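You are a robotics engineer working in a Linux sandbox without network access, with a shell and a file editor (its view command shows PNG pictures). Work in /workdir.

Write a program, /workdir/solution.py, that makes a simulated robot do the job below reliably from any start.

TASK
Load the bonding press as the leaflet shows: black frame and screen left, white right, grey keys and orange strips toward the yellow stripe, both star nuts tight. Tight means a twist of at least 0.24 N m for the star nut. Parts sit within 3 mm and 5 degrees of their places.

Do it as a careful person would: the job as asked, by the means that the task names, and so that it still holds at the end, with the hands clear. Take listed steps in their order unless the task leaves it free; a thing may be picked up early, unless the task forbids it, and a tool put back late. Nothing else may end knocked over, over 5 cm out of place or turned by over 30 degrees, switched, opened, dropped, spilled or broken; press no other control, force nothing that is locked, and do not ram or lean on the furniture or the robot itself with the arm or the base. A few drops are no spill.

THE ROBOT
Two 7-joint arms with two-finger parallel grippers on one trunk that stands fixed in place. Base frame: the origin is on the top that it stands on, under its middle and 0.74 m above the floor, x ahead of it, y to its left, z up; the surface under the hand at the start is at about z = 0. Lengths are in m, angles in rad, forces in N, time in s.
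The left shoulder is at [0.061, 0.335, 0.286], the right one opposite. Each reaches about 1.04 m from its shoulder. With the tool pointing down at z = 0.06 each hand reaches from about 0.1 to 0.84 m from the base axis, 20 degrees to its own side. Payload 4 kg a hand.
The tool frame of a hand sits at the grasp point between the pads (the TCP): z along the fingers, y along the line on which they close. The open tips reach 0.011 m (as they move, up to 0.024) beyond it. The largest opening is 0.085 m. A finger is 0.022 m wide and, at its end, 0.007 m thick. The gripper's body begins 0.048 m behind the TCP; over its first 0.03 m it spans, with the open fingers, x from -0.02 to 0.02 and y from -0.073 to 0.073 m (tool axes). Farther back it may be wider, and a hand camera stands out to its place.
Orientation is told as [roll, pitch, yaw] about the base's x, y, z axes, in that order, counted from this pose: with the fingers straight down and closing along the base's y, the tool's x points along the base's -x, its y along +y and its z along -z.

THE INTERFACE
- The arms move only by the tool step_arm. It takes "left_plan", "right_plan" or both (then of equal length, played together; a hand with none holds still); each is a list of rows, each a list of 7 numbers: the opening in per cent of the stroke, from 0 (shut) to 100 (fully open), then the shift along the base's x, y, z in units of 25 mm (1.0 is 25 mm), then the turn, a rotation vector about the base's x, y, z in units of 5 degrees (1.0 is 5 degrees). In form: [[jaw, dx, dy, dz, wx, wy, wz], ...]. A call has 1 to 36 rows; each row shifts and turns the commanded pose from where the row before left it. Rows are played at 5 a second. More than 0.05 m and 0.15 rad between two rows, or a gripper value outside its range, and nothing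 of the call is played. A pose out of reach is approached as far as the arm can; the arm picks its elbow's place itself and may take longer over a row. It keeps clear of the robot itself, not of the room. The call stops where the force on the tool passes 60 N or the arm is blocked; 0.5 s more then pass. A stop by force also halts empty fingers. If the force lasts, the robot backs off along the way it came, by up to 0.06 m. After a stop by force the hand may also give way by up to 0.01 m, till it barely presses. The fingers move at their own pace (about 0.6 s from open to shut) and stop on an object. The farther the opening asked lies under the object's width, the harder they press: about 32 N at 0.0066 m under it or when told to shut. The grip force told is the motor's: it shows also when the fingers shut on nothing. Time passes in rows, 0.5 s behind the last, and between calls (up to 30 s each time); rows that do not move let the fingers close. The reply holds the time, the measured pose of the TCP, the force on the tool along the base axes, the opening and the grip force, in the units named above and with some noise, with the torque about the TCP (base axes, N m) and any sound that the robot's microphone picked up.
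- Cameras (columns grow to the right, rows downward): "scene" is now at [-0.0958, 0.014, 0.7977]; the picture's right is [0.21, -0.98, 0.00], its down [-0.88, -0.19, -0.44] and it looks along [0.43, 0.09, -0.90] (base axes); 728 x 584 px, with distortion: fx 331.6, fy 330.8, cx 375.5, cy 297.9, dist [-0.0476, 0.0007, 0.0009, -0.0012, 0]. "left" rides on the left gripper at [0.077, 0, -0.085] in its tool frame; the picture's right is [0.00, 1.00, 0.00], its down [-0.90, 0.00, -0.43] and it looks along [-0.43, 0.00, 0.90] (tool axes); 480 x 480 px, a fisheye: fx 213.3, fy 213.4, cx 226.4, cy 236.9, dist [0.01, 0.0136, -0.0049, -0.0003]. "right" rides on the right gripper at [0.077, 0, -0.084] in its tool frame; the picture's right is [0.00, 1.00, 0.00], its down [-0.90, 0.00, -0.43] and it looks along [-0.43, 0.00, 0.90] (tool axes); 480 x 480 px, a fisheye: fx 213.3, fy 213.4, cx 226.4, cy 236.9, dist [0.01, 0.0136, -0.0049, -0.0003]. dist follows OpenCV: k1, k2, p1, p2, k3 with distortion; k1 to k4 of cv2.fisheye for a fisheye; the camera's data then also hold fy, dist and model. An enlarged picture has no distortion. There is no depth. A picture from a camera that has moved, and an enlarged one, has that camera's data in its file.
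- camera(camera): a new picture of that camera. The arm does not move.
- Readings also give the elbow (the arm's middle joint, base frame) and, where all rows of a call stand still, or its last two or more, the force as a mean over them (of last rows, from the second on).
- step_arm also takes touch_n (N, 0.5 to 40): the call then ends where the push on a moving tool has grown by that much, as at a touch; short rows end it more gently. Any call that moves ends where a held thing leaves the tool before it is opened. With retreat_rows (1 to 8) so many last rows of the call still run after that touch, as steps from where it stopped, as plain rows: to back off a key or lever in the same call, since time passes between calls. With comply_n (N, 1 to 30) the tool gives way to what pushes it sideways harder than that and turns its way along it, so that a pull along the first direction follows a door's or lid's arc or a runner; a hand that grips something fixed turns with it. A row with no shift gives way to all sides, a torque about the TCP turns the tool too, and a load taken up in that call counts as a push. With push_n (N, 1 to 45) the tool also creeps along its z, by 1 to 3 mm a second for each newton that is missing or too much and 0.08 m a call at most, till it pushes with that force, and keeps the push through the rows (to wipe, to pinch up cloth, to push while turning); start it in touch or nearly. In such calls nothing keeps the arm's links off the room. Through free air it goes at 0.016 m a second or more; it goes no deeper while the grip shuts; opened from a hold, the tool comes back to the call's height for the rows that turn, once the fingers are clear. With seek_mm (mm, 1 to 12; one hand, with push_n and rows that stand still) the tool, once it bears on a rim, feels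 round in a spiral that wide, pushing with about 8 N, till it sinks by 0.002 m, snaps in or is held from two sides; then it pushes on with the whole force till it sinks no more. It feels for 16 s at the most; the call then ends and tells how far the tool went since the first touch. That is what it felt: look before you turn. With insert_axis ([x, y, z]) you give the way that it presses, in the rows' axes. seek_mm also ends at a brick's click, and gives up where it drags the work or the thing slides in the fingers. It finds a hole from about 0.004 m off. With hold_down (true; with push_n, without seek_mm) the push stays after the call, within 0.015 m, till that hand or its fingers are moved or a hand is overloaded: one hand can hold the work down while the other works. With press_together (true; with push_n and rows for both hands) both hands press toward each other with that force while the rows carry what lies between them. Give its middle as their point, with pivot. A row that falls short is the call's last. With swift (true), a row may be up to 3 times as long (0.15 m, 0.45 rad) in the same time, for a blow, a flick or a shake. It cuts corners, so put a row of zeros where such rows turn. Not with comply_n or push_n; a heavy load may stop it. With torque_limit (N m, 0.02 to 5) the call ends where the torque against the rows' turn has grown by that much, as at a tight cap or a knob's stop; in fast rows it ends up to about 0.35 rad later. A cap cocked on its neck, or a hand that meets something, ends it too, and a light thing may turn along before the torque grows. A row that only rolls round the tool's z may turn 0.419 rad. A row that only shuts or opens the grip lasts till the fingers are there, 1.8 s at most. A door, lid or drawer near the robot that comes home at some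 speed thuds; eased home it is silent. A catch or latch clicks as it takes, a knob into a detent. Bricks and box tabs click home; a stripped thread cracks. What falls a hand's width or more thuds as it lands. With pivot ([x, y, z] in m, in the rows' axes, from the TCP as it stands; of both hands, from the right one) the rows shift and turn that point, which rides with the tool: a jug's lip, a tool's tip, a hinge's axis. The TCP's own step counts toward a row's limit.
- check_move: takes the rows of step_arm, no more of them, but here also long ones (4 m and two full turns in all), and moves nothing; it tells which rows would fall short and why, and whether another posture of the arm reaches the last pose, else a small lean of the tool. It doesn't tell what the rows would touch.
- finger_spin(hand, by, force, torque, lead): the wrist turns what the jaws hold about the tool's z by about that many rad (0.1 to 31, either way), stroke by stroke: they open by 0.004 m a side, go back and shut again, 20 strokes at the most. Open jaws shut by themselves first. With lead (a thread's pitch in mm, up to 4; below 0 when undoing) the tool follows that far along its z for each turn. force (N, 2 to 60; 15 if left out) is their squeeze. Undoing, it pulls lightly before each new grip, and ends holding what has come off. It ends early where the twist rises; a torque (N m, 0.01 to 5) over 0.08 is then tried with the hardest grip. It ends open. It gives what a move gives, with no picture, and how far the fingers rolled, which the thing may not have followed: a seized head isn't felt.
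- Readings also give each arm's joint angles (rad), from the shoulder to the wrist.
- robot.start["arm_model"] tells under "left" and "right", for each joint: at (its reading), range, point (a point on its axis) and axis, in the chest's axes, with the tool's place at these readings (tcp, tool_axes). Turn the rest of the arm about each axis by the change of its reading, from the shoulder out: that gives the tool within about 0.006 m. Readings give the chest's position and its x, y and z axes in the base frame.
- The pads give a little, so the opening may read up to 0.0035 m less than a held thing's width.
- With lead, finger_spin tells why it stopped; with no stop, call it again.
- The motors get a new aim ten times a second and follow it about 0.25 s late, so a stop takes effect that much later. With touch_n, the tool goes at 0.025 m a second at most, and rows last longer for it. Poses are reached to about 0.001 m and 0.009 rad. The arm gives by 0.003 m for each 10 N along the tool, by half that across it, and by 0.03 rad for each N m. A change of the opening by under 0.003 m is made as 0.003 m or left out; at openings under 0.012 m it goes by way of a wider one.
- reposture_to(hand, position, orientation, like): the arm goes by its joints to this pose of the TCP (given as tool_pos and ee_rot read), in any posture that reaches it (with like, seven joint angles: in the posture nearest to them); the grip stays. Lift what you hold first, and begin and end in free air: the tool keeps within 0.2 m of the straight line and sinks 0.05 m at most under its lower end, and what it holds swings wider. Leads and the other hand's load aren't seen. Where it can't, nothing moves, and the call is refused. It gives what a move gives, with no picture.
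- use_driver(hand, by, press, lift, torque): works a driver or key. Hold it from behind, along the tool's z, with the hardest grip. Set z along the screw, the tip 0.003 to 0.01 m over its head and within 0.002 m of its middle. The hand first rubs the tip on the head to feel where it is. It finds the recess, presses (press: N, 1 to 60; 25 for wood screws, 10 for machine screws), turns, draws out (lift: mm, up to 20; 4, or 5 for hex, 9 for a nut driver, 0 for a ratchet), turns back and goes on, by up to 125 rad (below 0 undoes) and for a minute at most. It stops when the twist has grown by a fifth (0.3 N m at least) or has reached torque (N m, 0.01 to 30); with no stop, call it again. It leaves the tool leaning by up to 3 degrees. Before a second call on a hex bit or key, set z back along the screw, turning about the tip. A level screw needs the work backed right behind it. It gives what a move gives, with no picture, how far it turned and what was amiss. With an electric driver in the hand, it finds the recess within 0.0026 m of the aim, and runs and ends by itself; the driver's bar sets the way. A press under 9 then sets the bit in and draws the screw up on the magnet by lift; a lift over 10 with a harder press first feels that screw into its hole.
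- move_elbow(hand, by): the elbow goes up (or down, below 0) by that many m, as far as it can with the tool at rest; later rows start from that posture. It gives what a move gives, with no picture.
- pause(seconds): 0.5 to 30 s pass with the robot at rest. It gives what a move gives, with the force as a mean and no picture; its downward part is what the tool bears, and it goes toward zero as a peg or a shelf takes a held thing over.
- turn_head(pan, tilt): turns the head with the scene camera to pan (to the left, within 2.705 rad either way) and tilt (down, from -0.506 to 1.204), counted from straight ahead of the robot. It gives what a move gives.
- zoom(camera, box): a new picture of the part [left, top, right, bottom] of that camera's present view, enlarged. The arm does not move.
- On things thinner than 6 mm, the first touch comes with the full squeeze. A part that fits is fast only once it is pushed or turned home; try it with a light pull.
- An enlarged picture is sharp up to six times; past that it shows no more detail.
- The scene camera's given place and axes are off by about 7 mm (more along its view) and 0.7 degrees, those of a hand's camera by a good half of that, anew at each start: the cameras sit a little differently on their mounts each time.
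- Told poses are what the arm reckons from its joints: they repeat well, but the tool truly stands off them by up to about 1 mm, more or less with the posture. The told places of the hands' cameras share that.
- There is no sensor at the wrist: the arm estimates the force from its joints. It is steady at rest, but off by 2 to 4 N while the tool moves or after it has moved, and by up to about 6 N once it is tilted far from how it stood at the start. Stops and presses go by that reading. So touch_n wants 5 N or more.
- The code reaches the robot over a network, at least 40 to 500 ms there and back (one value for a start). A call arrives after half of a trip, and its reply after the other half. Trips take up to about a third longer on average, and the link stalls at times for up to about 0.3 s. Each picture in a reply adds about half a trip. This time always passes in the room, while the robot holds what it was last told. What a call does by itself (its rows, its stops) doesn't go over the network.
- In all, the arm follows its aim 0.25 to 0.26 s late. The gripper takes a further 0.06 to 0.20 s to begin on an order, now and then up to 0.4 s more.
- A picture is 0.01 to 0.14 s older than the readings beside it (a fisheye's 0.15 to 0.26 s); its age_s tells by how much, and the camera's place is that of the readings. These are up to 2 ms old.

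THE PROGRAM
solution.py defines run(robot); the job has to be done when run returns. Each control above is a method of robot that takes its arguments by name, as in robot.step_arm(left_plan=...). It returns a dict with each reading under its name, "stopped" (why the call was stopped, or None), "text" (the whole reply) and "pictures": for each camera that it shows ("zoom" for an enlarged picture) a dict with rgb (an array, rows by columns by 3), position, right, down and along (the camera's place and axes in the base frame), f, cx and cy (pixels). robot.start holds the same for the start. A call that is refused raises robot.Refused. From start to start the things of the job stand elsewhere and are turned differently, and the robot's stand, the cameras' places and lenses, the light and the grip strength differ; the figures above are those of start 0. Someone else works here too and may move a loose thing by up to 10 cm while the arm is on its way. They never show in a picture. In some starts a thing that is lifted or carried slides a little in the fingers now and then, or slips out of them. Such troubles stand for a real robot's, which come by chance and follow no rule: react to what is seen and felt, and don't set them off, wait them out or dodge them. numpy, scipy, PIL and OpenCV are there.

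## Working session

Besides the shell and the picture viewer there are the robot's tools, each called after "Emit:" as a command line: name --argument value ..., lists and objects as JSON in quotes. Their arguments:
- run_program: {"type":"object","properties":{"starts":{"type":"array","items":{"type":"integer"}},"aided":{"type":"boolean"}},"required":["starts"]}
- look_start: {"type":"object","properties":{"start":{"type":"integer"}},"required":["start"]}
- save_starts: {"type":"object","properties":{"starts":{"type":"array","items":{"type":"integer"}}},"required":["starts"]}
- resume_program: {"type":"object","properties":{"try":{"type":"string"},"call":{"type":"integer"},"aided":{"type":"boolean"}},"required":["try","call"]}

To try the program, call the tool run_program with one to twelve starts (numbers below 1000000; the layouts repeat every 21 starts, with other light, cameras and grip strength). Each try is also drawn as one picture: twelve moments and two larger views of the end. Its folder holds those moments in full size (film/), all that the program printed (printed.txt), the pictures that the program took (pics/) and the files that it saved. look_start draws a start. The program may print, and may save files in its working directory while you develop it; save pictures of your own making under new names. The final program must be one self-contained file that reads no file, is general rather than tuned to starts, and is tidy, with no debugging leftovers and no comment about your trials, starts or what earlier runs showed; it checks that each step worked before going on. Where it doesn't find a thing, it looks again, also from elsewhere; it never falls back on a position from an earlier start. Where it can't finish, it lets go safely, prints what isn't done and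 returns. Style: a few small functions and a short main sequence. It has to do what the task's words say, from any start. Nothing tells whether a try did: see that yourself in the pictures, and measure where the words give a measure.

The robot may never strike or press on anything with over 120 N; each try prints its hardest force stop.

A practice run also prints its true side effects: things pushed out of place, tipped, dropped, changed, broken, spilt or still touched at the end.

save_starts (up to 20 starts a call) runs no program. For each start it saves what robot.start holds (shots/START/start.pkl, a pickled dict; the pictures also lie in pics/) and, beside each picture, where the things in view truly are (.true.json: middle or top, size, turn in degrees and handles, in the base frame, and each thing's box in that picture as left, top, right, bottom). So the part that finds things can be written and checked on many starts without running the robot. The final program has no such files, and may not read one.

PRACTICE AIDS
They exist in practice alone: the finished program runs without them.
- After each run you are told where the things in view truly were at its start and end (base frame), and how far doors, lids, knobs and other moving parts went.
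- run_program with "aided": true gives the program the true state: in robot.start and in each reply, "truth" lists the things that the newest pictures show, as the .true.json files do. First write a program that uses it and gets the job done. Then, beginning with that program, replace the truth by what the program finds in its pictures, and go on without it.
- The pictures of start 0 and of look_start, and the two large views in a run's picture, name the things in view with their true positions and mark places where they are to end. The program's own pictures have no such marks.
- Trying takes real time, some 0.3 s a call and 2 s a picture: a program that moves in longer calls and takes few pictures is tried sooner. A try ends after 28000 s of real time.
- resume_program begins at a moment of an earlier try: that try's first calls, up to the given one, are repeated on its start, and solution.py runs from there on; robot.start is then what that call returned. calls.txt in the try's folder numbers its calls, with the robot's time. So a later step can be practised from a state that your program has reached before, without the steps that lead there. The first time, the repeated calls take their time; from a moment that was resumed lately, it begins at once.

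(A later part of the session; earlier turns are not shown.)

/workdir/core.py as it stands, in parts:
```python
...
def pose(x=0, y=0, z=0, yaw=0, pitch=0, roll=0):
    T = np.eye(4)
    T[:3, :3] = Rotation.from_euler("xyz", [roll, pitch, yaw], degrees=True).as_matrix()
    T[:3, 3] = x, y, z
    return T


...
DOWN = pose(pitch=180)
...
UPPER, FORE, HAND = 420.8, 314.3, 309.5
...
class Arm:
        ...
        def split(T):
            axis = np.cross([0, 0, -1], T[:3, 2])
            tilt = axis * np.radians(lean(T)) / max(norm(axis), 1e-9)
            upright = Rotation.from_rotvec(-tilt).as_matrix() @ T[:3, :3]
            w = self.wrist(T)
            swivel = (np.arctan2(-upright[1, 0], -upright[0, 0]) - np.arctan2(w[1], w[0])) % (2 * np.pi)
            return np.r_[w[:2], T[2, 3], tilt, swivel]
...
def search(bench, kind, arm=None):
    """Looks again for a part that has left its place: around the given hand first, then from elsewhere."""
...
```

Emit:
resume_program --try "041_start60" --call 329 --aided true

```text
start 60: the program ran to its end; ended at 562 s after 4 calls; force stops 0; side effects: none; picture: runs/044_start60/film.png
truly, at the start (base frame, m): alignment mould middle [0.29, 0.359, 0.014], turned -7.0 degrees; black phone frame middle [0.163, 0.094, 0.017], turned -92.0 degrees; black front screen middle [0.313, 0.182, 0.016], turned 88.0 degrees; silicone pad middle [0.226, -0.357, 0.017], turned -108.0 degrees; pressure block middle [0.388, -0.344, 0.01], turned 86.0 degrees; alignment mould middle [0.278, -0.64, 0.014], turned 37.0 degrees; white phone frame middle [0.167, 0.188, 0.017], turned 88.0 degrees; white front screen middle [0.309, 0.089, 0.016], turned -92.0 degrees; silicone pad middle [0.196, -0.447,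 0.017], turned -108.0 degrees; pressure block middle [0.418, -0.479, 0.01], turned -179.0 degrees; bridge bar middle [0.385, -0.126, 0.006], turned -82.0 degrees; star nut middle [0.431, 0.179, 0.01], turned 154.0 degrees; star nut middle [0.469, -0.616, 0.01], turned 97.0 degrees; sealed cragfil carton middle [0.621, -0.455, 0.052], turned -89.0 degrees; press leaflet middle [0.599, -0.142, 0.133], turned -90.0 degrees; ribbed mat rest middle [0.211, -0.402, 0.007], turned -108.0 degrees
truly, at the end (base frame, m): alignment mould middle [0.258, -0.098, 0.03], turned -90.0 degrees; black phone frame middle [0.258, -0.098, 0.027], turned -90.0 degrees; black front screen middle [0.258, -0.098, 0.031], turned -90.0 degrees; silicone pad middle [0.233, -0.309, 0.018], turned -115.0 degrees; pressure block middle [0.388, -0.344, 0.01], turned 86.0 degrees; alignment mould middle [0.258, -0.202, 0.03], turned 90.0 degrees; white phone frame middle [0.258, -0.202, 0.027], turned -90.0 degrees; white front screen middle [0.258, -0.202, 0.031], turned -90.0 degrees; silicone pad middle [0.196, -0.447, 0.017], turned -108.0 degrees; pressure block middle [0.418, -0.479, 0.01], turned -179.0 degrees; bridge bar middle [0.385, -0.126, 0.006], turned -82.0 degrees; star nut middle [0.431, 0.179, 0.01], turned 154.0 degrees; star nut middle [0.469, -0.616, 0.01], turned 97.0 degrees; ribbed screen rest middle [0.235, 0.139, 0.007], turned -92.0 degrees; ribbed mat rest middle [0.211, -0.402, 0.007], turned -108.0 degrees; sealed cragfil carton middle [0.617, -0.585, 0.052], turned -92.0 degrees
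3, 0.1418] [-0.103, 0.009, 2.732] [1.628, 0.71, 0.578, 1.485, -0.316, 1.119, -0.597] [0.05, 0.0529, 0.602] None | time_s: 560.7 left joints allow a turn about the tool's z of: [4.712, -1.745] head pan, tilt: [-0.002, 1.101]
back [0.2179, -0.072, 0.1404] [-0.103, 0.009, 2.732] [1.658, 0.578, 0.616, 1.754, -0.286, 0.981, -0.534] [0.0459, 0.097, 0.6358] None | time_s: 562.1 left joints allow a turn about the tool's z of: [4.887, -1.92] head pan, tilt: [-0.002, 1.101]
END [562.1, 4] real 1 s cpu 0
=============================================================================================================================================================================================================================================================================================================================================================================================================================================================================================================================================================================================================================================================================================================================================================================================================================================================================================================================================================================================================================================================================================================================================================================================================================================================================================================================================================================================================================================================================================================================================================================================================================================================================================================================================================================================================================================================================================================================================================================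===================================================================================================
```

```bash
cd /workdir && grep -hv '^$\|^====' runs/04[34]_start60/printed.txt | cut -c1-420
```

```text
start [0.2183, -0.298, 0.1403] [-0.105, 0.012, 2.731] [1.517, 1.054, 0.532, 0.724, -0.377, 1.508, -0.77] [0.086, -0.037, 0.4909] None | time_s: 550.8 left hand out of reach, approached as far as the arm can: row 4 (row 4: the arm would meet the other arm; short by 0.009 m and 0.017 rad) left joints allow a turn about the tool's z of: [0.0, 0.0] head pan, tilt: [-0.002, 1.101]
up [0.2182, -0.298, 0.1406] [-0.103, 0.012, 2.731] [1.517, 1.052, 0.532, 0.726, -0.379, 1.506, -0.768] [0.0861, -0.0361, 0.4909] None | time_s: 552.3 left hand out of reach, approached as far as the arm can: row 1 (row 1: the arm would meet the other arm; short by 0.012 m and 0.0 rad) left joints allow a turn about the tool's z of: [0.0, 0.0] head pan, tilt: [-0.002, 1.101]
back [0.218, -0.2225, 0.1408] [-0.106, 0.009, 2.731] [1.597, 0.867, 0.572, 1.164, -0.36, 1.288, -0.66] [0.058, 0.0068, 0.5548] None | time_s: 553.8 left joints allow a turn about the tool's z of: [4.363, -2.618] head pan, tilt: [-0.002, 1.101]
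back [0.2182, -0.1475, 0.1414] [-0.103, 0.009, 2.732] [1.628, 0.71, 0.578, 1.485, -0.316, 1.119, -0.597] [0.0499, 0.0531, 0.602] None | time_s: 555.2 left joints allow a turn about the tool's z of: [4.712, -1.745] head pan, tilt: [-0.002, 1.101]
back [0.2179, -0.0723, 0.1406] [-0.105, 0.009, 2.732] [1.656, 0.578, 0.611, 1.754, -0.283, 0.981, -0.538] [0.047, 0.0982, 0.636] None | time_s: 556.6 left joints allow a turn about the tool's z of: [4.887, -1.92] head pan, tilt: [-0.002, 1.101]
END [556.6, 4] real 1 s cpu 0
start [0.2183, -0.2978, 0.1408] [-0.103, 0.012, 2.731] [1.517, 1.052, 0.532, 0.728, -0.379, 1.506, -0.768] [0.086, -0.036, 0.4919] None | time_s: 556.5 left hand out of reach, approached as far as the arm can: row 1 (row 1: the arm would meet the other arm; short by 0.008 m and 0.017 rad) left joints allow a turn about the tool's z of: [0.0, 0.0] head pan, tilt: [-0.002, 1.101]
up [0.2183, -0.2979, 0.1407] [-0.103, 0.012, 2.731] [1.517, 1.052, 0.532, 0.728, -0.379, 1.504, -0.768] [0.086, -0.036, 0.4919] None | time_s: 558.0 left hand out of reach, approached as far as the arm can: row 1 (row 1: the arm would meet the other arm; short by 0.012 m and 0.0 rad) left joints allow a turn about the tool's z of: [0.0, 0.0] head pan, tilt: [-0.002, 1.101]
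back [0.218, -0.2223, 0.1411] [-0.103, 0.009, 2.732] [1.597, 0.866, 0.572, 1.166, -0.36, 1.286, -0.66] [0.058, 0.0071, 0.5561] None | time_s: 559.4 left joints allow a turn about the tool's z of: [4.363, -2.618] head pan, tilt: [-0.002, 1.101]
back [0.2183, -0.1473, 0.1418] [-0.103, 0.009, 2.732] [1.628, 0.71, 0.578, 1.485, -0.316, 1.119, -0.597] [0.05, 0.0529, 0.602] None | time_s: 560.7 left joints allow a turn about the tool's z of: [4.712, -1.745] head pan, tilt: [-0.002, 1.101]
back [0.2179, -0.072, 0.1404] [-0.103, 0.009, 2.732] [1.658, 0.578, 0.616, 1.754, -0.286, 0.981, -0.534] [0.0459, 0.097, 0.6358] None | time_s: 562.1 left joints allow a turn about the tool's z of: [4.887, -1.92] head pan, tilt: [-0.002, 1.101]
END [562.1, 4] real 1 s cpu 0
```

```bash
cd /workdir && cat > t25.py <<'E'
import re,glob,numpy as np
from core import *
out=[]
for d in sorted(glob.glob('runs/036*')+glob.glob('runs/04[01]*')+glob.glob('runs/02[0-7]*')):
    txt=open(d+'/printed.txt').read()
    m=re.search(r'calibrated .*\] \[ *([-\d.]+) +([-\d.]+) +([-\d.]+) *\] \[',txt)
    if not m: continue
    py=float(m[2])
    lines=txt.split('\n')
    for i,l in enumerate(lines):
        m=re.search(r'route <([a-zUP ]+) \[([^\]]*)\]> -> <(\w+) cost (\d+) grip \[([^\]]*)\]',l)
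        if not m: continue
        T=pose(*map(float,m[2].split()))@pose(*map(float,m[5].split()))@DOWN
        s=1 if m[3]=='left' else -1
        w=T[:3,3]-HAND*T[:3,2]; sh=np.array([61,-s*335]); up=sh+.11*(np.array([320,py-s*490])-sh)
        res=next((x.split('-> ')[1] for x in lines[i:] if 'approach ->' in x),'')
        out.append((round(norm(w[:2]-up)),d[5:],m[1],m[3],m[4],w.round(),res))
for o in sorted(out,key=lambda o:o[0])[:26]: print(*o)
print(len(out))
E
python3 t25.py
```

```text
115 027_start2 pad left 21 [ 200. -337.  342.] there
115 041_start60 pad left 19 [ 199. -334.  346.] missed
115 041_start60 pad left 31 [ 199. -334.  346.] missed
115 041_start60 pad left 43 [ 199. -334.  346.] missed
115 041_start60 pad left 55 [ 199. -334.  346.] missed
115 041_start60 pad left 67 [ 199. -334.  346.] missed
121 021_start2 pad left 23 [ 208. -347.  341.] there
121 027_start2 pad left 23 [ 208. -347.  341.] there
121 040_start44 pad left 23 [ 208. -346.  342.] there
123 041_start65 pad left 22 [ 210. -346.  342.] there
125 027_start2 nut left 116 [ 203. -317.  318.] gone
127 027_start2 nut left 85 [ 193. -295.  331.] gone
132 021_start13 black frame right 10 [205. 300. 340.] there
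132 027_start13 black frame right 10 [205. 300. 340.] there
132 041_start55 black frame right 10 [206. 300. 341.] there
133 027_start2 nut left 107 [ 206. -305.  321.] gone
135 020_start18 pad left 16 [ 224. -358.  343.] there
136 036_start39 pad left 16 [ 225. -357.  342.] there
136 041_start60 pad left 16 [ 225. -358.  343.] there
145 027_start8 nut left 105 [ 224. -315.  315.] gone
146 022_start9 pad left 12 [ 209. -275.  343.] there
146 036_start30 pad left 12 [ 211. -276.  343.] there
146 040_start51 pad left 12 [ 210. -275.  343.] there
147 027_start2 nut left 105 [ 226. -315.  316.] gone
147 027_start8 nut left 78 [ 217. -296.  329.] gone
147 027_start8 UPnut left 68 [ 216. -295.  344.] gone
1361
```

```bash
cd /workdir && cat build.sh && cat src/d_arm.py
```

```text
#!/bin/bash
cd /workdir
python3 - "$@" <<'P'
import glob,sys
parts=[open(f).read().strip('\n') for f in sorted(glob.glob('src/[a-z]_*.py'))]
s='\n\n\n'.join(parts)+'\n'
open('core.py','w').write(s)
for extra in sys.argv[1:]:
    s+='\n\n'+open(extra).read()
open('solution.py','w').write(s)
P
# ---------------------------------------------------------------- an arm

STROKE, TRAVEL = 85.3, 135              # the largest opening; height of the tool on its ways
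UPPER, FORE, HAND = 420.8, 314.3, 309.5


def tip_reach(opening):
    """How far the fingertips stand out past the tool's origin."""
    return 24.2 - .00272 * (opening - 16) ** 2


def hand_solid(T, opening):
    half, tip = opening / 2, tip_reach(opening)
    finger = [(-11, 11, half, half + 7.5, tip - 38, tip), (-9, 9, half, half + 14, tip - 44, tip - 8),
              (-20, 20, half - 8, half + 10, -80, tip - 43), (-14, 14, half, half + 33, tip - 75, tip - 43)]
    mirrored = [(x0, x1, -y1, -y0, z0, z1) for x0, x1, y0, y1, z0, z1 in finger]
    body = [(-20, 20, -70, 70, -100, tip - 75), (-64, 40, -38, 38, -140, -66), (-48, 48, -48, 48, -360, -140),
            (60, 102, -18, 18, -125, -87), (40, 88, -47, 47, -200, -135)]
    return [(T, box) for box in finger + mirrored + body]


def gap(these, those):
    """The least distance between two sets of boxes, below 0 where they overlap."""
    def widest(a, b):
        points = np.array([apply(T, corners(box)) for T, box in b])
        local = np.array([apply(inv(T), points) for T, _ in a])
        limits = np.reshape([box for _, box in a], (-1, 1, 3, 2))
        return np.maximum(local.min(2) - limits[..., 1], limits[..., 0] - local.max(2)).max(2)
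    return np.maximum(widest(these, those), widest(those, these).T).min()


class Arm:
    def __init__(self, robot, name):
        self.robot, self.name, self.sign = robot, name, 1 if name == "left" else -1
        start = robot.start
        points = np.array(start["arm_model"][name]["point"]) + start["chest position"]
        self.shoulder = np.r_[points[0, :2], points[1, 2]] * 1000
        self.aim, self.opening = None, STROKE
        self.take(start)
        self.mount = inv(self.T) @ told_camera(robot.camera(camera=name)["pictures"][name])

    def take(self, reply):
        """Notes a reply's readings. The aim follows the tool, unless that only gives under a push.
        Tells whether the call ran to its end."""
        roll, pitch, yaw = np.degrees(reply[self.name + "_ee_rot"])
        self.T = pose(*np.multiply(reply[self.name + "_tool_pos"], 1000), yaw, pitch, roll) @ DOWN
        self.joints = np.array(reply[self.name + "_joint angles"])
        self.width = reply[self.name + "_grip_width"] * 1000
        self.squeeze = reply[self.name + "_gripper_force"]
        self.reply = reply
        off = np.inf if self.aim is None else np.abs(unpose(inv(self.aim) @ self.T) / [.7, .7, .7, .45, .45, .45]).max()
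        bears = not reply["stopped"] and norm(reply[self.name + "_wrist_force"]) > 7
        if off > (12 if bears else 1):
            self.aim = self.T
        return not reply["stopped"]

    def wrist(self, T):
        return T[:3, 3] - HAND * T[:3, 2] - self.shoulder

    def posture(self, T):
        """Joint angles for a tool pose with the elbow up, and how freely the arm moves there (0 to 1)."""
        w = self.wrist(T)
        bearing = np.arctan2(w[1], w[0])
        elbow = np.arccos(np.clip((w @ w - UPPER ** 2 - FORE ** 2) / (2 * UPPER * FORE), -1, 1))
        lift = np.arctan2(norm(w[:2]), w[2]) - np.arctan2(FORE * np.sin(elbow), UPPER + FORE * np.cos(elbow))
        W = Rotation.from_euler("ZY", [bearing, lift + elbow]).as_matrix().T @ T[:3, :3] * [-1, -1, 1]
        twist = np.arctan(W[1, 2] / (W[0, 2] + 1e-9))
        W = Rotation.from_euler("z", -twist).as_matrix() @ W
        bend, roll = np.arctan2(W[0, 2], W[2, 2]), np.arctan2(W[1, 0], W[1, 1])
        s = self.sign
        room = min((2.5 - elbow) / .12, (elbow - .3) / .5, (2.92 - abs(roll)) / .4, (1.95 - abs(bend)) / .2,
                   (1.2 - abs(twist)) / .5, (2 - abs(bearing)) / .2, 1)
        return np.array([-s * bearing, lift, 0, elbow, s * twist, bend, s * roll]), room

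    def play(self, poses, **options):
        """Runs the tool through the poses, one row each."""
        for first in range(0, len(poses), 36):
            rows = []
            for T in poses[first:first + 36]:
                turn = Rotation.from_matrix(T[:3, :3] @ self.aim[:3, :3].T).as_rotvec(degrees=True)
                rows.append([100 * self.opening / STROKE, *(T - self.aim)[:3, 3] / 25, *turn / 5])
                self.aim = T
            if not self.take(self.robot.step_arm(**{self.name + "_plan": np.array(rows).tolist()}, **options)):
                return False
        return True

    def line(self, goal, step=20, **options):
        """A straight move. Tells whether it got there."""
        start = self.aim
        turn = Rotation.from_matrix(goal[:3, :3] @ start[:3, :3].T).as_rotvec()
        n = int(max(norm((goal - start)[:3, 3]) / step, norm(turn) / .1)) + 1
        poses = []
        for t in np.arange(1, n + 1) / n:
            T = start + t * (goal - start)
            T[:3, :3] = Rotation.from_rotvec(t * turn).as_matrix() @ start[:3, :3]
            poses.append(T)
        return self.play(poses, **options) and self.at(goal)

    def at(self, goal):
        off = unpose(inv(goal) @ self.T)
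        return norm(off[:3]) < 4 and norm(off[3:]) < 2

    def poised(self, goal):
        """Whether the tool is at the goal with the arm in the expected posture."""
        return self.at(goal) and np.abs(self.joints - self.posture(goal)[0]).max() < .6

    def way(self, start, goal):
        """Poses along a line that skirts the shoulder, turning the way round that the wrist allows."""
        def split(T):
            axis = np.cross([0, 0, -1], T[:3, 2])
            tilt = axis * np.radians(lean(T)) / max(norm(axis), 1e-9)
            upright = Rotation.from_rotvec(-tilt).as_matrix() @ T[:3, :3]
            w = self.wrist(T)
            swivel = (np.arctan2(-upright[1, 0], -upright[0, 0]) - np.arctan2(w[1], w[0])) % (2 * np.pi)
            return np.r_[w[:2], T[2, 3], tilt, swivel]
        a, b = split(start), split(goal)
        nearest = min(260, norm(a[:2]), norm(b[:2]))
        poses = [start]
        for t in np.linspace(0, 1, 301)[1:]:
            x, y, z, *tilt, swivel = a + t * (b - a)
            T = pose(yaw=np.degrees(np.arctan2(y, x) + swivel)) @ DOWN
            T[:3, :3] = Rotation.from_rotvec(tilt).as_matrix() @ T[:3, :3]
            T[:2, 3] = np.multiply((x, y), max(1, nearest / np.hypot(x, y))) + self.shoulder[:2] + HAND * T[:2, 2]
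            T[2, 3] = z
            step = inv(poses[-1]) @ T
            if t == 1 or norm(step[:3, 3]) > 28 or Rotation.from_matrix(step[:3, :3]).magnitude() > .11:
                poses.append(T)
        return poses[1:]

    def reposture(self, T):
        self.aim = T
        try:
            self.take(self.robot.reposture_to(
                hand=self.name, position=(T[:3, 3] / 1000).tolist(), like=self.posture(T)[0].tolist(),
                orientation=np.radians(unpose(T @ DOWN)[:2:-1]).tolist()))
        except self.robot.Refused:
            self.aim = self.T

    def travel(self, goal, height=TRAVEL):
        """Up, across and down to the goal. Tells whether it got there."""
        if self.aim[2, 3] < height - 1 and not self.line(raised(self.aim, height - self.aim[2, 3])):
            return False
        over = raised(goal, max(0, height - goal[2, 3]))
        if not self.play(self.way(self.aim, over)):
            return False
        if not self.poised(over):
            self.reposture(over)
        return self.at(over) and (over[2, 3] == goal[2, 3] or self.line(goal))

    def jaws(self, opening):
        self.opening = float(np.clip(opening, 0, STROKE))
        self.play([self.aim] * 3)

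    def holds(self, kind):
        return self.squeeze > 4 and self.opening + 1 < self.width and -5.5 < self.width - kind.width < 4.5

    def view(self, solids=(), zoom=None):
        """The hand camera's picture, or its enlargement around the points given as zoom."""
        self.take(self.robot.pause(seconds=.5))
        if zoom is None:
            picture = self.robot.camera(camera=self.name)["pictures"][self.name]
        else:
            whole = View(self.robot.start["pictures"][self.name], self.T @ self.mount)
            picture = enlarge(self.robot, self.name, whole, zoom)
        return View(picture, self.T @ self.mount, [*solids, *hand_solid(self.T, self.width)])


def enlarge(robot, camera, whole, points):
    uv, size = whole.project(points), np.array(whole.rgb.shape[1::-1])
    half = np.clip(np.max(np.ptp(uv, axis=0) / size) * .54, 1 / 12, .45) * size
    middle = np.clip((uv.min(0) + uv.max(0)) / 2, half, size - half)
    return robot.zoom(camera=camera, box=[int(v) for v in (*(middle - half), *(middle + half))])["pictures"]["zoom"]


def surround(kind, T, margin):
    """The corners of a thing's outline, widened by the margin."""
    low, high = kind.hull.min(0) - [margin, margin, 0], kind.hull.max(0) + [margin, margin, 0]
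    return apply(T, corners(np.c_[low, high]))
```

```bash
cd /workdir && cat src/e_job.py
```

```text
# ---------------------------------------------------------------- the bench

BENCH = (20, 520, -780, 780)                # where parts may lie
TOP = (pose(), (-200, 900, -900, 900, -50, -3))
CARTONS = (252, 460, -700, 700, 0, 106)     # room left for what stands behind the press
LEAFLET = (0, 200, -240, 240, 0, 300)
STUDS = [(-8, 8, y - 8, y + 8, 0, 87) for y in (POST, -POST)]
REST = (-66, 66, -46, 46, 0, 8)             # the piece of a ribbed rest that lies under a part


class GiveUp(Exception):
    pass


@dataclass(eq=False)
class Part:
    kind: Kind
    T: np.ndarray
    match: float = 1            # how well it matched when it was found
    side: int = None            # once it sits in the press: 1 left, -1 right, 0 across
    offset: np.ndarray = None   # and its pose in the press's frame


@dataclass
class Plan:
    cost: float
    arm: Arm = None
    grip: np.ndarray = None     # the tool's pose in the part's frame
    place: np.ndarray = None    # where the part goes, in the press's frame
    manner: str = "carry"       # or "drag" under the fingertips, or "right" where it lies


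class Bench:
    """The two arms and what they have seen."""

    def __init__(self, robot):
        self.robot, self.arms = robot, [Arm(robot, "left"), Arm(robot, "right")]
        self.press, self.parts, self.vacant, self.rests = pose(260), [], [], []
        self.head = pose()      # takes the head camera from its told pose to its true one
        self.fixed = [(pose(x, y, 0, yaw), (-47, 47, -19, 19, 0, top)) for yaw in (0, 45, 90, 135)
                      for x, y, top in [(0, 0, 800), *((*arm.shoulder[:2], 340) for arm in self.arms)]]

    def loose(self, kind):
        return [part for part in self.parts if part.kind.name == kind.name and part.side is None]

    def seated(self, *kinds):
        return [part for part in self.parts if part.kind in kinds and part.side is not None]

    def solids(self, but=None):
        return [box for part in self.parts if part is not but for box in solid(part.kind, part.T)]

    def ground(self):
        """The solids on which a fallen part may lie."""
        seated = [box for part in self.parts if part.side is not None for box in solid(part.kind, part.T)]
        return [TOP, solid(PRESS, self.press)[0], *self.rests, *seated]

    def obstacles(self, but):
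        return [*self.solids(but), *solid(PRESS, self.press), *self.rests, (self.press, CARTONS)]

    def leaflet(self):
        return [(self.press @ pose(185, pitch=27), LEAFLET)]

    def park(self, arm):
        rest = pose(320, self.press[1, 3] + arm.sign * 490, 250, 180) @ DOWN
        return arm.at(rest) or arm.travel(rest, 180)

    def use(self, arm):
        """Parks the other arm, or both."""
        for other in self.arms:
            if other is not arm and not (self.park(other) or self.park(other)):
                raise GiveUp(f"the {other.name} arm can't get out of the way")


# ---------------------------------------------------------------- finding things

def level(T, z=None):
    x, y, height, yaw, _, _ = unpose(T)
    return pose(x, y, height if z is None else z, yaw)


def square(T, half):
    """The area around a pose."""
    return np.repeat(T[:2, 3], 2) + [-half, half, -half, half]


def first_good(fitter, T, shifts):
    """Fits from the expected pose and, while that doesn't match well, from the shifted ones."""
    best = fitter(T)
    for shift in shifts:
        if best[1] > .72:
            break
        other = fitter(T @ pose(*shift))
        best = other if other[1] > best[1] + .08 else best
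    return best


def settle(view, kind, T, rise=1.5, thorough=True):
    """Fits a thing that lies near T, most likely level."""
    def fitter(T):
        flat = fit([view], kind, level(T), (10, 10, rise, 8, .15, .15))
        tilted = fit([view], kind, T, (10, 10, 5, 8, 6, 6)) if flat[1] < .85 else flat
        return tilted if tilted[1] > 1.15 * flat[1] else flat

    turn = np.degrees(8 / kind.hull[:, 0].max())
    shifts = [(x, y, 0, yaw) for x, y, yaw in itertools.product((0, 7, -7), (0, 7, -7), (0, turn, -turn))]
    shifts += [(0, 0, z, 0, pitch, roll) for z, pitch, roll in itertools.product((0, -8, 8), (0, 9, -9), (0, 12, -12))]
    return first_good(fitter, T, shifts[1:] if thorough else [])


def tumbled(kind, T):
    """Poses in which a thing that shows at T may lie after a fall."""
    middle = .6 * kind.hull[:, 2].max()
    return [T @ pose(z=middle + 3, yaw=yaw, roll=tilt) @ pose(z=-middle, yaw=spin) for tilt, spin in kind.tumbles
            for yaw in range(0, 360, 180 if kind is BAR else 30)]


def readings(view, look, T, heights, rise):
    """What a thing that was spotted at T may be: at that height or another along the ray, or tumbled."""
    ray, kind = (T - view.T)[:3, 3], look.plain
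    others = [pose(*ray * (z - T[2, 3]) / ray[2]) @ T for z in heights if abs(z - T[2, 3]) > 6]
    if look is kind:
        fits = [settle(view, look, start, rise, start is T) for start in [T, *others]]
        fits += [fit([view], look, start, (10, 10, 5, 10, 6, 6)) for start in tumbled(look, T) if others]
    else:
        starts = [spot(view, look, square(start, 15), start[2, 3], 1)[0] for start in [T, *others]]
        fits = [settle(view, look, start @ pose(yaw=yaw), rise, False)
                for start in starts for yaw in (0, kind.turn / 2)]
    return [Part(kind, T, match - .06 * (look is not kind)) for T, match in fits if -ray @ T[:3, 2] > .3 * norm(ray)]


def detect(bench, arm, wide, kind, area=BENCH, want=1, fallen=False):
    """Things of a kind, not known so far, in the picture of a hand's camera, or of the head's if
    arm is None. Each one that is spotted is confirmed in an enlargement."""
    def new(T):
        ray = (T - wide.T)[:3, 3]
        alike = [part.T for part in bench.parts + found if part.kind.name == kind.name]
        return (all(norm(np.cross(ray, (other - wide.T)[:3, 3])) > 25 * norm(ray) for other in alike)
                and (kind.store or not bench.rests or gap(solid(kind, T), bench.ground()) > (-7 if fallen else -4)))

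    def confirm(T):
        points = surround(kind, T, 12)
        close = arm.view(zoom=points) if arm else View(enlarge(bench.robot, "scene", wide, points), wide.T)
        close.solids, size = [], np.ptp(close.project(points), axis=0).max()
        parts = [part for look in looks if size > (40 if look is look.plain else 160)
                 for part in readings(close, look, T, heights, rise) if new(part.T)]
        rivals = [fit([close], part.kind, part.T)[1] - .15 for part in bench.parts
                  if part.kind.noun == kind.noun and apart(part.T, T) < 40]
        parts = [part for part in parts if part.match > max([.62, *rivals])]
        return sorted(parts, key=lambda part: part.T[2, 3] / 600 - part.match)[:1]

    found, tried, rise, heights, looks = [], [], 3 if arm else 10, [kind.store], [kind]
    if fallen:
        heights, looks = (0, 6, 14, 30, 45, 65), kind.looks + (UPTURNED_NUT.looks if kind is NUT else [])
    for look in (look for look in looks if not found):
        guesses = [fit([wide], look, T, (30, 30, rise, 15, .3, .3))
                   for z in heights for T in spot(wide, look, area, z, 5)]
        tries = len(tried) + want + 3
        for T, match in sorted(guesses, key=lambda guess: -guess[1]):
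            uv = wide.project(apply(T, [[0, 0, 10], [kind.hull[:, 0].max() * (kind.turn > 60), 0, 10]]))
            fresh = all(norm(uv - other) > 6 for other in tried)
            if match > .3 and len(found) < want and len(tried) < tries and fresh and new(T):
                tried.append(uv)
                found += confirm(T)
    return found


def overview(bench, arm):
    if arm:
        return arm.view()
    picture = bench.robot.camera(camera="scene")["pictures"]["scene"]
    return View(picture, bench.head @ told_camera(picture))


def find_press(bench):
    for pan in (0, .4, -.4):
        bench.robot.turn_head(pan=pan, tilt=1.1)
        for press in detect(bench, None, overview(bench, None), PRESS, (150, 420, -400, 400)):
            return press.T
    raise GiveUp("the press wasn't found")


def press_sights(bench, arm):
    """Pictures of the press from three sides, each with the tool's pose and where the press's edges show."""
    bench.use(arm)
    sights, middle = [], bench.press[:2, 3]
    bearing = np.degrees(np.arctan2(*(middle - arm.shoulder[:2])[::-1]))
    for swivel in (90, 180, 270, 135, 225):
        if len(sights) < 3 and arm.travel(pose(*middle, 190, bearing + swivel) @ pose(x=15) @ DOWN):
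            view = arm.view()
            guesses = [T for z in (-12, -6, 0, 6, 12) for T in spot(view, PRESS, square(bench.press, 40), z, 1)]
            T, _ = max((fit([view], PRESS, T, (10, 10, 8, 3, .02, .02)) for T in guesses), key=lambda f: f[1])
            T, match = fit([view], PRESS, T, (3, 3, 3, 1, .5, .5), 2)
            if match > .72:
                sights.append((arm, view, arm.T, view.project(apply(T, PRESS.edges[::4, :3]))))
    if len(sights) < 2:
        raise GiveUp(f"the {arm.name} camera doesn't show the press")
    return sights


def calibrate(bench):
    """Finds the press's pose and the cameras' true seats on the hands."""
    def unpack(x):
        mounts = {arm: arm.mount @ pose(*shift) for arm, shift in zip(bench.arms, x[3:].reshape(2, 6))}
        return bench.press @ pose(x[0], x[1], 0, x[2]), mounts

    def misses(x):
        press, mounts = unpack(x)
        for arm, view, tool, _ in sights:
            view.T = tool @ mounts[arm]
        points = apply(press, PRESS.edges[::4, :3])
        return np.concatenate([(view.project(points) - uv).ravel() for _, view, _, uv in sights]
                              + [x[3:] / np.tile([4, 4, 4, .4, .4, .4], 2)])

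    sights = [seen for arm in bench.arms for seen in press_sights(bench, arm)]
    bench.press, mounts = unpack(least_squares(misses, np.zeros(15)).x)
    for arm in bench.arms:
        arm.mount = mounts[arm]


def lookouts(bench):
    """Brings one camera after the other to where it sees the bench. Yields its arm, or None for the head."""
    for x, aside, swivel in ((300, 250, 180), (320, 490, 180), (330, 0, 180), (250, 520, 100), (380, 300, 260)):
        for arm in bench.arms:
            bench.use(arm)
            y = bench.press[1, 3] + arm.sign * aside
            bearing = np.degrees(np.arctan2(y - arm.shoulder[1], x - arm.shoulder[0]))
            if arm.travel(pose(x, y, 230, bearing + swivel) @ DOWN):
                yield arm
        if aside == 250:
            bench.use(None)
            yield None


def survey(bench, needed):
    """Looks around until as many things of each kind are known as the list holds."""
    for arm in lookouts(bench):
        wide = overview(bench, arm)
        for kind in dict.fromkeys(needed):
            missing = needed.count(kind) - len(bench.loose(kind))
            if missing:
                bench.parts += detect(bench, arm, wide, kind, want=missing)
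                bench.rests = [(level(part.T, 0), REST) for part in bench.parts if part.kind.store]
        if len(bench.parts) == len(needed):
            return


def search(bench, kind, arm=None):
    """Looks again for a part that has left its place: around the given hand first, then from elsewhere."""
    def places():
        if arm and arm.travel(raised(arm.aim, 210 - arm.aim[2, 3])):
            yield arm, square(arm.T, 170)
        for other in lookouts(bench):
            yield other, BENCH
    for eye, area in places():
        for part in detect(bench, eye, overview(bench, eye), kind, area, fallen=True):
            bench.parts.append(part)
            return part
    for part in bench.loose(kind):
        return part
    raise GiveUp(f"the {kind.name} wasn't found")


# ---------------------------------------------------------------- choosing a grip

DETOUR = 20                             # what it costs to set a part down on the way


def leaning(kind, tilt, height):
    """The tool's pose in a part's frame with the fingertips' lower corner at that height."""
    corner = 11 * np.sin(np.radians(tilt))
    return pose(-corner, 0, height + abs(corner), 0, tilt) @ pose(z=tip_reach(kind.width)) @ DOWN


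def grips(kind, T, upright):
    """The tool's poses in the frame of a part that lies at T, with their costs, the plainest first."""
    height, found = max(kind.tips, -.3 - max(T[2, 3], 0)), []
    for yaw, tilt, shift in itertools.product(range(0, 360, min(kind.turn, 180)), range(-55, 56, 5), (0, -1, 1)):
        if not (upright and tilt or shift and not kind.slide):
            found.append((abs(tilt) * (.8 if kind.store else .4) + 6 * abs(shift),
                          pose(yaw=yaw) @ pose(shift * kind.slide) @ leaning(kind, tilt, height)))
    return sorted(found, key=lambda grip: grip[0])


def stance_cost(bench, arm, T, opening, solids):
    """What speaks against working at this tool pose; infinite where the arm can't."""
    room = min(arm.posture(T)[1], arm.posture(raised(T, TRAVEL - T[2, 3]))[1])
    across = arm.sign * (bench.press[1, 3] - T[1, 3])
    if room < 0 or across > 290:
        return np.inf
    hand = hand_solid(T, opening)
    forearm = norm(arm.shoulder[:2] + np.outer(np.linspace(0, 1, 20), arm.wrist(T)[:2]), axis=1).min()
    body = min(gap(hand, bench.fixed), forearm - 90)
    if body < 10:
        return np.inf
    things, leaflet = gap(hand, [*solids, TOP]), gap(hand, bench.leaflet())
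    return (12 * (1 - room) + max(across, 0) / 40 + max(40 - body, 0) / 2
            + 3 * max(1.5 - things, 0) + 20 * (things < 0) + max(-leaflet, 0) / 2)


def choose(bench, part, start, end, failed=(), limit=np.inf):
    """The best arm and grip with which to take the part from start to end, if they cost less than the limit."""
    kind, solids, best = part.kind, bench.obstacles(but=part), Plan(limit)
    for (cost, grip), arm in itertools.product(grips(kind, start, kind is NUT and end[2, 3] > PLATE), bench.arms):
        if cost >= best.cost:
            break
        cost += stance_cost(bench, arm, start @ grip, kind.width + 10, solids)
        cost += sum(4 + 8 * np.allclose(plan.grip[:3, 1], grip[:3, 1]) for plan in failed if plan.arm is arm)
        for T in [end @ pose(yaw=turn) for turn in range(0, 360, kind.turn) if cost < best.cost]:
            swing = abs(arm.posture(T @ grip)[0][6] - arm.posture(start @ grip)[0][6])
            total = cost + swing + stance_cost(bench, arm, T @ grip, kind.width + 6, solids)
            if total < best.cost:
                best = Plan(total, arm, grip, inv(bench.press) @ T)
    return best


def choose_drag(bench, part, T, limit=np.inf, aside=(0, 0)):
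    """The best arm and touch with which to slide the part to T, if they cost less than the limit."""
    solids, best = bench.obstacles(but=part), Plan(limit)
    top = max(z1 for x0, x1, y0, y1, _, z1 in part.kind.boxes if x0 < 0 < x1 and y0 < 0 < y1)
    for tilt, yaw, arm in itertools.product((0, 20, -20), range(0, 360, 30), bench.arms):
< truncated lines 321-414 >
...x() - kind.tips + 8, 0):
        if part.T[2, 3] < 4:
            part.T = level(part.T, 0)
        if not look_at(bench, arm, part):
            return "gone"
        if np.abs(unpose(inv(expected) @ part.T)).max() > 10:
            return "moved"
        if clear:
            arm.opening = kind.width + 10
            if not arm.line(raised(part.T @ plan.grip, clear), 4, touch_n=12):
                return "missed"
    return "there"


def lower(arm, goal):
    """Lowers the empty hand. Tells whether it got to the goal."""
    arm.line(raised(goal, arm.aim[2, 3] - goal[2, 3] - 2))
    for push in (9, 14):
        if arm.T[2, 3] - goal[2, 3] > .7:
            arm.line(goal, 1.5, touch_n=push)
    return arm.T[2, 3] - goal[2, 3] < 2.5


def grasp(arm, kind, goal):
    """Tells whether the part was got between the fingers."""
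    if not lower(arm, goal):
        return False
    arm.jaws(kind.width - kind.pinch)
    if arm.holds(kind):
        return True
    arm.jaws(kind.width + 10)
    return False


def drag(bench, part, plan):
    """Slides a part along under the shut fingers. Tells whether it went, level, all the way."""
    arm = plan.arm
    arm.jaws(0)
    done = lower(arm, part.T @ plan.grip)
    if done:
        arm.line(arm.aim, push_n=12)
        arm.line(pose(*(bench.press @ plan.place - part.T)[:2, 3]) @ arm.aim, 1.5, push_n=12)
        part.T = arm.T @ inv(plan.grip)
    arm.line(raised(arm.aim, 30), 5)
    return done and lean(part.T) < 8


def topple(bench, part):
    """Pushes over a part that stands on its edge: a nut onto its head, the bar away from the posts.
    Gives the arm that did it."""
    kind, top = part.kind, part.kind.hull[:, 2].max()
    middle, way = apply(part.T, [0, 0, top / 2]), part.T[:3, 2] * [1, 1, 0]
    if kind is UPTURNED_NUT or kind is BAR and way @ (middle - bench.press[:3, 3]) < 0:
        way = -way
    part.T = pose(*middle - 30 * way + [0, 0, 6 - top])
    plan = choose_drag(bench, part, pose(*42 * way) @ part.T)
    if plan.arm:
        arm = plan.arm
        bench.use(arm)
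        arm.jaws(0)
        if arm.travel(raised(part.T @ plan.grip, 40)) and lower(arm, part.T @ plan.grip):
            arm.line(pose(*42 * way) @ arm.aim, 3, touch_n=12)
        back_off(arm, kind)
    return plan.arm


def right(part, plan):
    """Turns an upturned nut over where it lies. Tells whether both strokes were made."""
    arm, site = plan.arm, level(part.T, 0) @ pose(yaw=unpose(plan.grip @ DOWN)[3])
    for width, take, give in quarter_turns(site):
        arm.line(raised(take, 25))
        lower(arm, take)
        arm.jaws(width - 8)
        held = arm.squeeze > 4 and abs(arm.width - width) < 6
        held = held and arm.line(raised(take, 20), 5) and arm.line(raised(give, 20))
        if held:
            arm.line(raised(give, -1), 1, touch_n=9)
        arm.jaws(48)
        arm.line(raised(arm.aim, 25), 5)
        if not held:
            return False
    part.kind, part.T = NUT, site @ pose(yaw=30)
    return True


def in_hand(arm, kind, held):
    """Measures how the part lies in the fingers. Gives its pose in the tool's frame, and the pictures."""
    def fitter(T):
        straight = fit(used, kind, T, (8, .7, 1.5, 4 if kind is NUT else .7, 4, .7))
        skewed = fit(used, kind, T, (8, 2, 1.5, 4, 4, .7)) if straight[1] < .8 else straight
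        return skewed if skewed[1] > straight[1] + .1 else straight

    T = arm.T @ held
    outline = surround(kind, T, 20)
    if kind is BAR:
        outline = apply(T @ pose(np.sign(held[0, 0]) * 110), corners((-40, 40, -30, 30, 0, 12)))
    views = [arm.view(zoom=outline), arm.view()]
    used = views if kind is BAR else views[:1]
    shifts = [(x, 0, z, 0, pitch) for x, z, pitch in itertools.product((0, 6, -6), (0, -4), (0, 6, -6, 14, -14))]
    T, match = first_good(fitter, T, shifts[1:])
    return inv(arm.T) @ T if match > .45 else held, views


def sight(bench, arm, views):
    """The press as this arm sees it from where it is now."""
    for view in views:
        view.solids = bench.solids() + hand_solid(arm.T, arm.width)
    model = PRESS_WITH_MOULDS if len(bench.seated(MOULD)) == 2 else PRESS
    T, match = fit(views, model, bench.press, (1.5, 1.5, .5, .4, .05, .05), 2.5)
    return T if match > .25 else bench.press


def spiral(arm, centre, radius):
    """Feels round the centre, inward from the radius."""
    turns = [pose(radius * t * np.cos(20 * t), radius * t * np.sin(20 * t)) for t in np.linspace(1, .15, 32)]
    arm.play([centre, *(shift @ centre for shift in turns), centre])


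def bear_down(arm, kind, goal):
    """Lowers the held part until it bears, and feels round under a light push if that comes too soon.
    Tells whether it got down to the goal."""
    arm.line(raised(goal, -2), 1, touch_n=9)
    if arm.T[2, 3] - goal[2, 3] > 1.5 and arm.holds(kind):
        spiral(arm, raised(goal, arm.T[2, 3] - goal[2, 3] - 3), 2.5)
        arm.line(raised(goal, -2), 1, touch_n=9)
    return arm.T[2, 3] - goal[2, 3] < 2.5


def ferry(bench, arm, part, goal):
    """Carries the held part to the goal no higher than it takes to clear things, and round
    a post if that keeps it lower. Tells whether it got there."""
    def clear(T):
        load = solid(part.kind, T @ held) + hand_solid(T, arm.width)
        return gap(load, solids) > 12 and stance_cost(bench, arm, T, arm.width, solids) < np.inf

    def course(vias):
        stops = [raised(arm.aim, goal[2, 3] - arm.aim[2, 3]), *vias, goal]
        poses = stops[:1] + [T for a, b in zip(stops, stops[1:]) for T in arm.way(a, b)]
        needs = np.array([next((dz for dz in lifts if clear(raised(T, dz))), lifts[-1]) for T in poses])
        rows = np.arange(len(poses))
        ramp = (needs - 22 * np.maximum(abs(rows - rows[:, None]) - 1, 0)).max(axis=1)
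        return max(*needs, 0) + len(poses) / 10, [raised(T, dz) for T, dz in zip(poses, ramp)]

    held, solids = inv(arm.T) @ part.T, bench.obstacles(but=part) + bench.leaflet()
    lifts = np.linspace(40, 100, 11) - (goal @ held)[2, 3]
    start, end = (apply(inv(bench.press), T[:3, 3]) for T in (part.T, goal @ held))
    detours = [[pose(*bench.press[:3, :3] @ [x - end[0], y * np.sign(start[1]) - end[1], 0]) @ goal for y in (175, 70)]
               for x in (95, -95)]
    _, poses = min(map(course, [[], *detours]), key=lambda option: option[0])
    if not (arm.line(poses[0]) and arm.play(poses[1:])):
        return False
    return arm.line(goal) if arm.poised(poses[-1]) else arm.travel(goal, goal[2, 3] + lifts[-1])


def set_in(bench, arm, part, place):
    """Carries the held part over a place in the press's frame and lowers it until it bears.
    Tells whether it went down as far as it should."""
    kind, held = part.kind, inv(arm.T) @ part.T
    early = kind.early if place[2, 3] > PLATE else max(0, -kind.tips)
    down = ferry(bench, arm, part, raised(bench.press @ place @ inv(held), kind.entry + 22))
    for nudge in ((0, 0), (0, 0), (1, 0), (-1, 0), (0, 1), (0, -1)) if down else ():
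        for clear in (5, 2):
            if not arm.holds(kind):
                return False
            held, views = in_hand(arm, kind, held)
            part.T = arm.T @ held
            goal = sight(bench, arm, views) @ place @ pose(*nudge) @ inv(held)
            arm.line(raised(goal, kind.entry + clear), 5)
        down = arm.holds(kind) and bear_down(arm, kind, raised(goal, early))
        if down:
            break
        arm.line(raised(goal, kind.entry + 8), 5)
    part.T = arm.T @ held
    return down and arm.holds(kind)


def back_off(arm, kind):
    arm.line(raised(arm.aim, 25), 5)
    arm.opening = min(kind.width + 24, STROKE)
    arm.line(raised(arm.aim, 35))


def carry(bench, part, plan):
    """Sets a held part down as planned, or else back where it was. Tells whether it went as planned."""
    arm, origin = plan.arm, inv(bench.press) @ part.T
    done = set_in(bench, arm, part, plan.place)
    if not done and arm.holds(part.kind) and not set_in(bench, arm, part, origin) and arm.holds(part.kind):
        arm.line(raised(arm.aim, -part.T[2, 3]), 2, touch_n=9)
    return done


# ---------------------------------------------------------------- the steps

PITCH, TWIST = 1.25, .45                # of the studs' thread in mm; in N m, to which the nuts are tightened
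SIDES = {1: "left", -1: "right", 0: "across"}
FRAMES, SCREENS = (BLACK_FRAME, WHITE_FRAME), (BLACK_SCREEN, WHITE_SCREEN)
STEPS = [(MOULD, 1), (MOULD, -1), (BLACK_FRAME, 1), (WHITE_FRAME, -1), (BLACK_SCREEN, 1), (WHITE_SCREEN, -1),
         (PAD, 1), (PAD, -1), (BLOCK, 1), (BLOCK, -1), (BAR, 0), (NUT, 1), (NUT, -1)]


def seat_of(bench, kind, side):
    """A part's place in the press's frame. A screen follows its frame."""
    if kind in SCREENS:
        return next(level(frame.offset, kind.seat) for frame in bench.seated(*FRAMES) if frame.side == side)
    return pose(0, side * (POST if kind is NUT else NEST), kind.seat, 90 * (kind is BAR))


def resists(arm, nut):
    """Turns the nut on with the hardest grip. Tells whether the fingers slid over it instead."""
    def look():
        view = arm.view(zoom=surround(NUT, nut.T, 15))
        fits = [fit([view], NUT, nut.T @ pose(yaw=yaw), (3, 3, 3, 10, .2, .2)) for yaw in range(0, 60, 12)]
        nut.T, match = max(fits, key=lambda f: f[1])
        return unpose(nut.T)[3] if match > .4 else np.nan

    arm.opening = NUT.width + 14
    arm.line(arm.aim @ pose(yaw=-arm.sign * np.degrees(arm.joints[6]) * .9))
    before = look()
    for _ in range(3):
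        arm.jaws(0)
        gripped = arm.holds(NUT)
        turned = arm.play([arm.aim @ pose(yaw=yaw) for yaw in range(2, 31, 2)])
        arm.jaws(NUT.width + 14)
        before, moved = look(), before
        if gripped and turned and abs(wrap(before - moved, 60)) < 5:
            return True
    return False


def tighten(arm, nut):
    """Runs the nut down its stud. Tells whether it is tight."""
    nut.T = level(nut.T, NUT.seat)
    for call in range(6):
        arm.take(arm.robot.finger_spin(hand=arm.name, by=31, force=15, torque=TWIST, lead=PITCH))
        if (arm.reply["stopped"] or call > 2) and resists(arm, nut):
            return True
    return False


def inspect(bench, arm, part, place):
    """Looks at a part under the hand. Gives "seated", "astray" or "gone"."""
    view = look_at(bench, arm, part)
    if not view:
        return "gone"
    turn = unpose(inv(bench.press @ place) @ part.T)[3]
    alike = part.T @ pose(yaw=wrap(turn, part.kind.turn) - turn)
    part.offset = inv(sight(bench, arm, [view, arm.view()])) @ alike
    off = unpose(inv(place) @ part.offset)
    true = part.kind is NUT or abs(off[3]) < 3 and norm(off[4:]) < 2
    return "seated" if true and norm(off[:2]) < 2 and abs(off[2]) < 2.5 else "astray"


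def near(bench, part, place):
    """Whether the part lies about where it belongs, however it is turned."""
    seat = bench.press @ place
    return apart(part.T, seat) < 4 and abs(part.T[2, 3] - seat[2, 3]) < 4 + part.kind.early and lean(part.T) < 4


def finish(bench, part, plan, place):
    """Inspects a part. A screen is rubbed into its frame with the shut fingertips."""
    arm, kind = plan.arm, part.kind
    outcome = inspect(bench, arm, part, place)
    if kind in SCREENS and outcome != "gone" and near(bench, part, place):
        touch = raised(part.T @ plan.grip @ pose(z=tip_reach(kind.width) - tip_reach(0)), 4 - kind.tips)
        arm.jaws(0)
        arm.line(raised(touch, 6))
        arm.line(raised(touch, -2.5), 1, touch_n=12)
        spiral(arm, arm.aim, 4)
        back_off(arm, kind)
        outcome = inspect(bench, arm, part, place)
    return outcome


def move(bench, part, plan, place):
    """One leg of a part's way. Gives "seated" once it is in its place, or what came of it instead."""
    arm, kind = plan.arm, part.kind
    outcome = approach(bench, part, plan)
    if outcome != "there":
        return outcome
    if plan.manner != "carry":
        done = drag(bench, part, plan) if plan.manner == "drag" else right(part, plan)
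        return "moved" if done else "missed"
    there = near(bench, part, place)
    if there and kind is not NUT and finish(bench, part, plan, place) == "seated":
        return "seated"
    if not grasp(arm, kind, part.T @ plan.grip):
        return "missed"
    on_stud = there and kind is NUT or carry(bench, part, plan) and kind is NUT and apart(plan.place, place) < 1
    held = arm.holds(kind)
    tight = on_stud and tighten(arm, part)
    arm.jaws(kind.width + 8)
    back_off(arm, kind)
    outcome = finish(bench, part, plan, place) if held else "gone"
    return "missed" if outcome == "seated" and kind is NUT and not tight else outcome


def install(bench, kind, side):
    """Brings one part to its place on the left (1) or right (-1) side of the press."""
    place = seat_of(bench, kind, side)
    part = max(bench.loose(kind) or [search(bench, kind)], key=lambda part: side * part.T[1, 3])
    failed = []
    for _ in range(16):
        if lean(part.T) > 65:
            arm = topple(bench, part)
            bench.parts.remove(part)
            part = search(bench, kind, arm)
            continue
        plan, before = route(bench, part, place, failed), part.T
        outcome = move(bench, part, plan, place)
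        if outcome == "seated":
            part.side, part.T = side, bench.press @ place
            return
        if outcome == "gone":
            bench.parts.remove(part)
            part = search(bench, kind, plan.arm)
        if outcome == "missed" or outcome == "gone" and apart(part.T, before) < 12:
            failed.append(plan)
    raise GiveUp(f"the {kind.name} can't be brought to its place")


def prepare(bench):
    for arm in bench.arms:
        arm.line(pose(min(arm.T[0, 3], 400), arm.T[1, 3], 340) @ DOWN)
        arm.reposture(pose(320, arm.sign * 420, 300, 180) @ DOWN)
    seen = find_press(bench)
    bench.press = level(seen, 0)
    calibrate(bench)
    bench.head = bench.press @ inv(seen)
    survey(bench, [kind for kind, _ in STEPS])
    bench.vacant = ([level(part.T, 0) for part in bench.parts if part.kind in (MOULD, BLOCK)]
                    + [bench.press @ pose(135, y, 0, 90) for y in (-90, 0, 90)])


def withdraw(bench):
    """Sets down whatever is still held and takes both hands away."""
    for arm in bench.arms:
        if arm.squeeze > 4 and arm.width > 10:
            arm.line(raised(arm.aim, 20 - arm.aim[2, 3]), 2, touch_n=9)
            arm.jaws(arm.width + 10)
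    for arm in bench.arms:
        bench.park(arm)


def run(robot):
    bench, todo = Bench(robot), list(STEPS)
    try:
        prepare(bench)
        while todo:
            install(bench, *todo[0])
            todo.pop(0)
        print("The press is loaded and both nuts are tight.")
    except (GiveUp, robot.Refused) as reason:
        print(f"Stopped: {reason}. Not done:", ", ".join(f"{kind.name} ({SIDES[side]})" for kind, side in todo))
    withdraw(bench)
```

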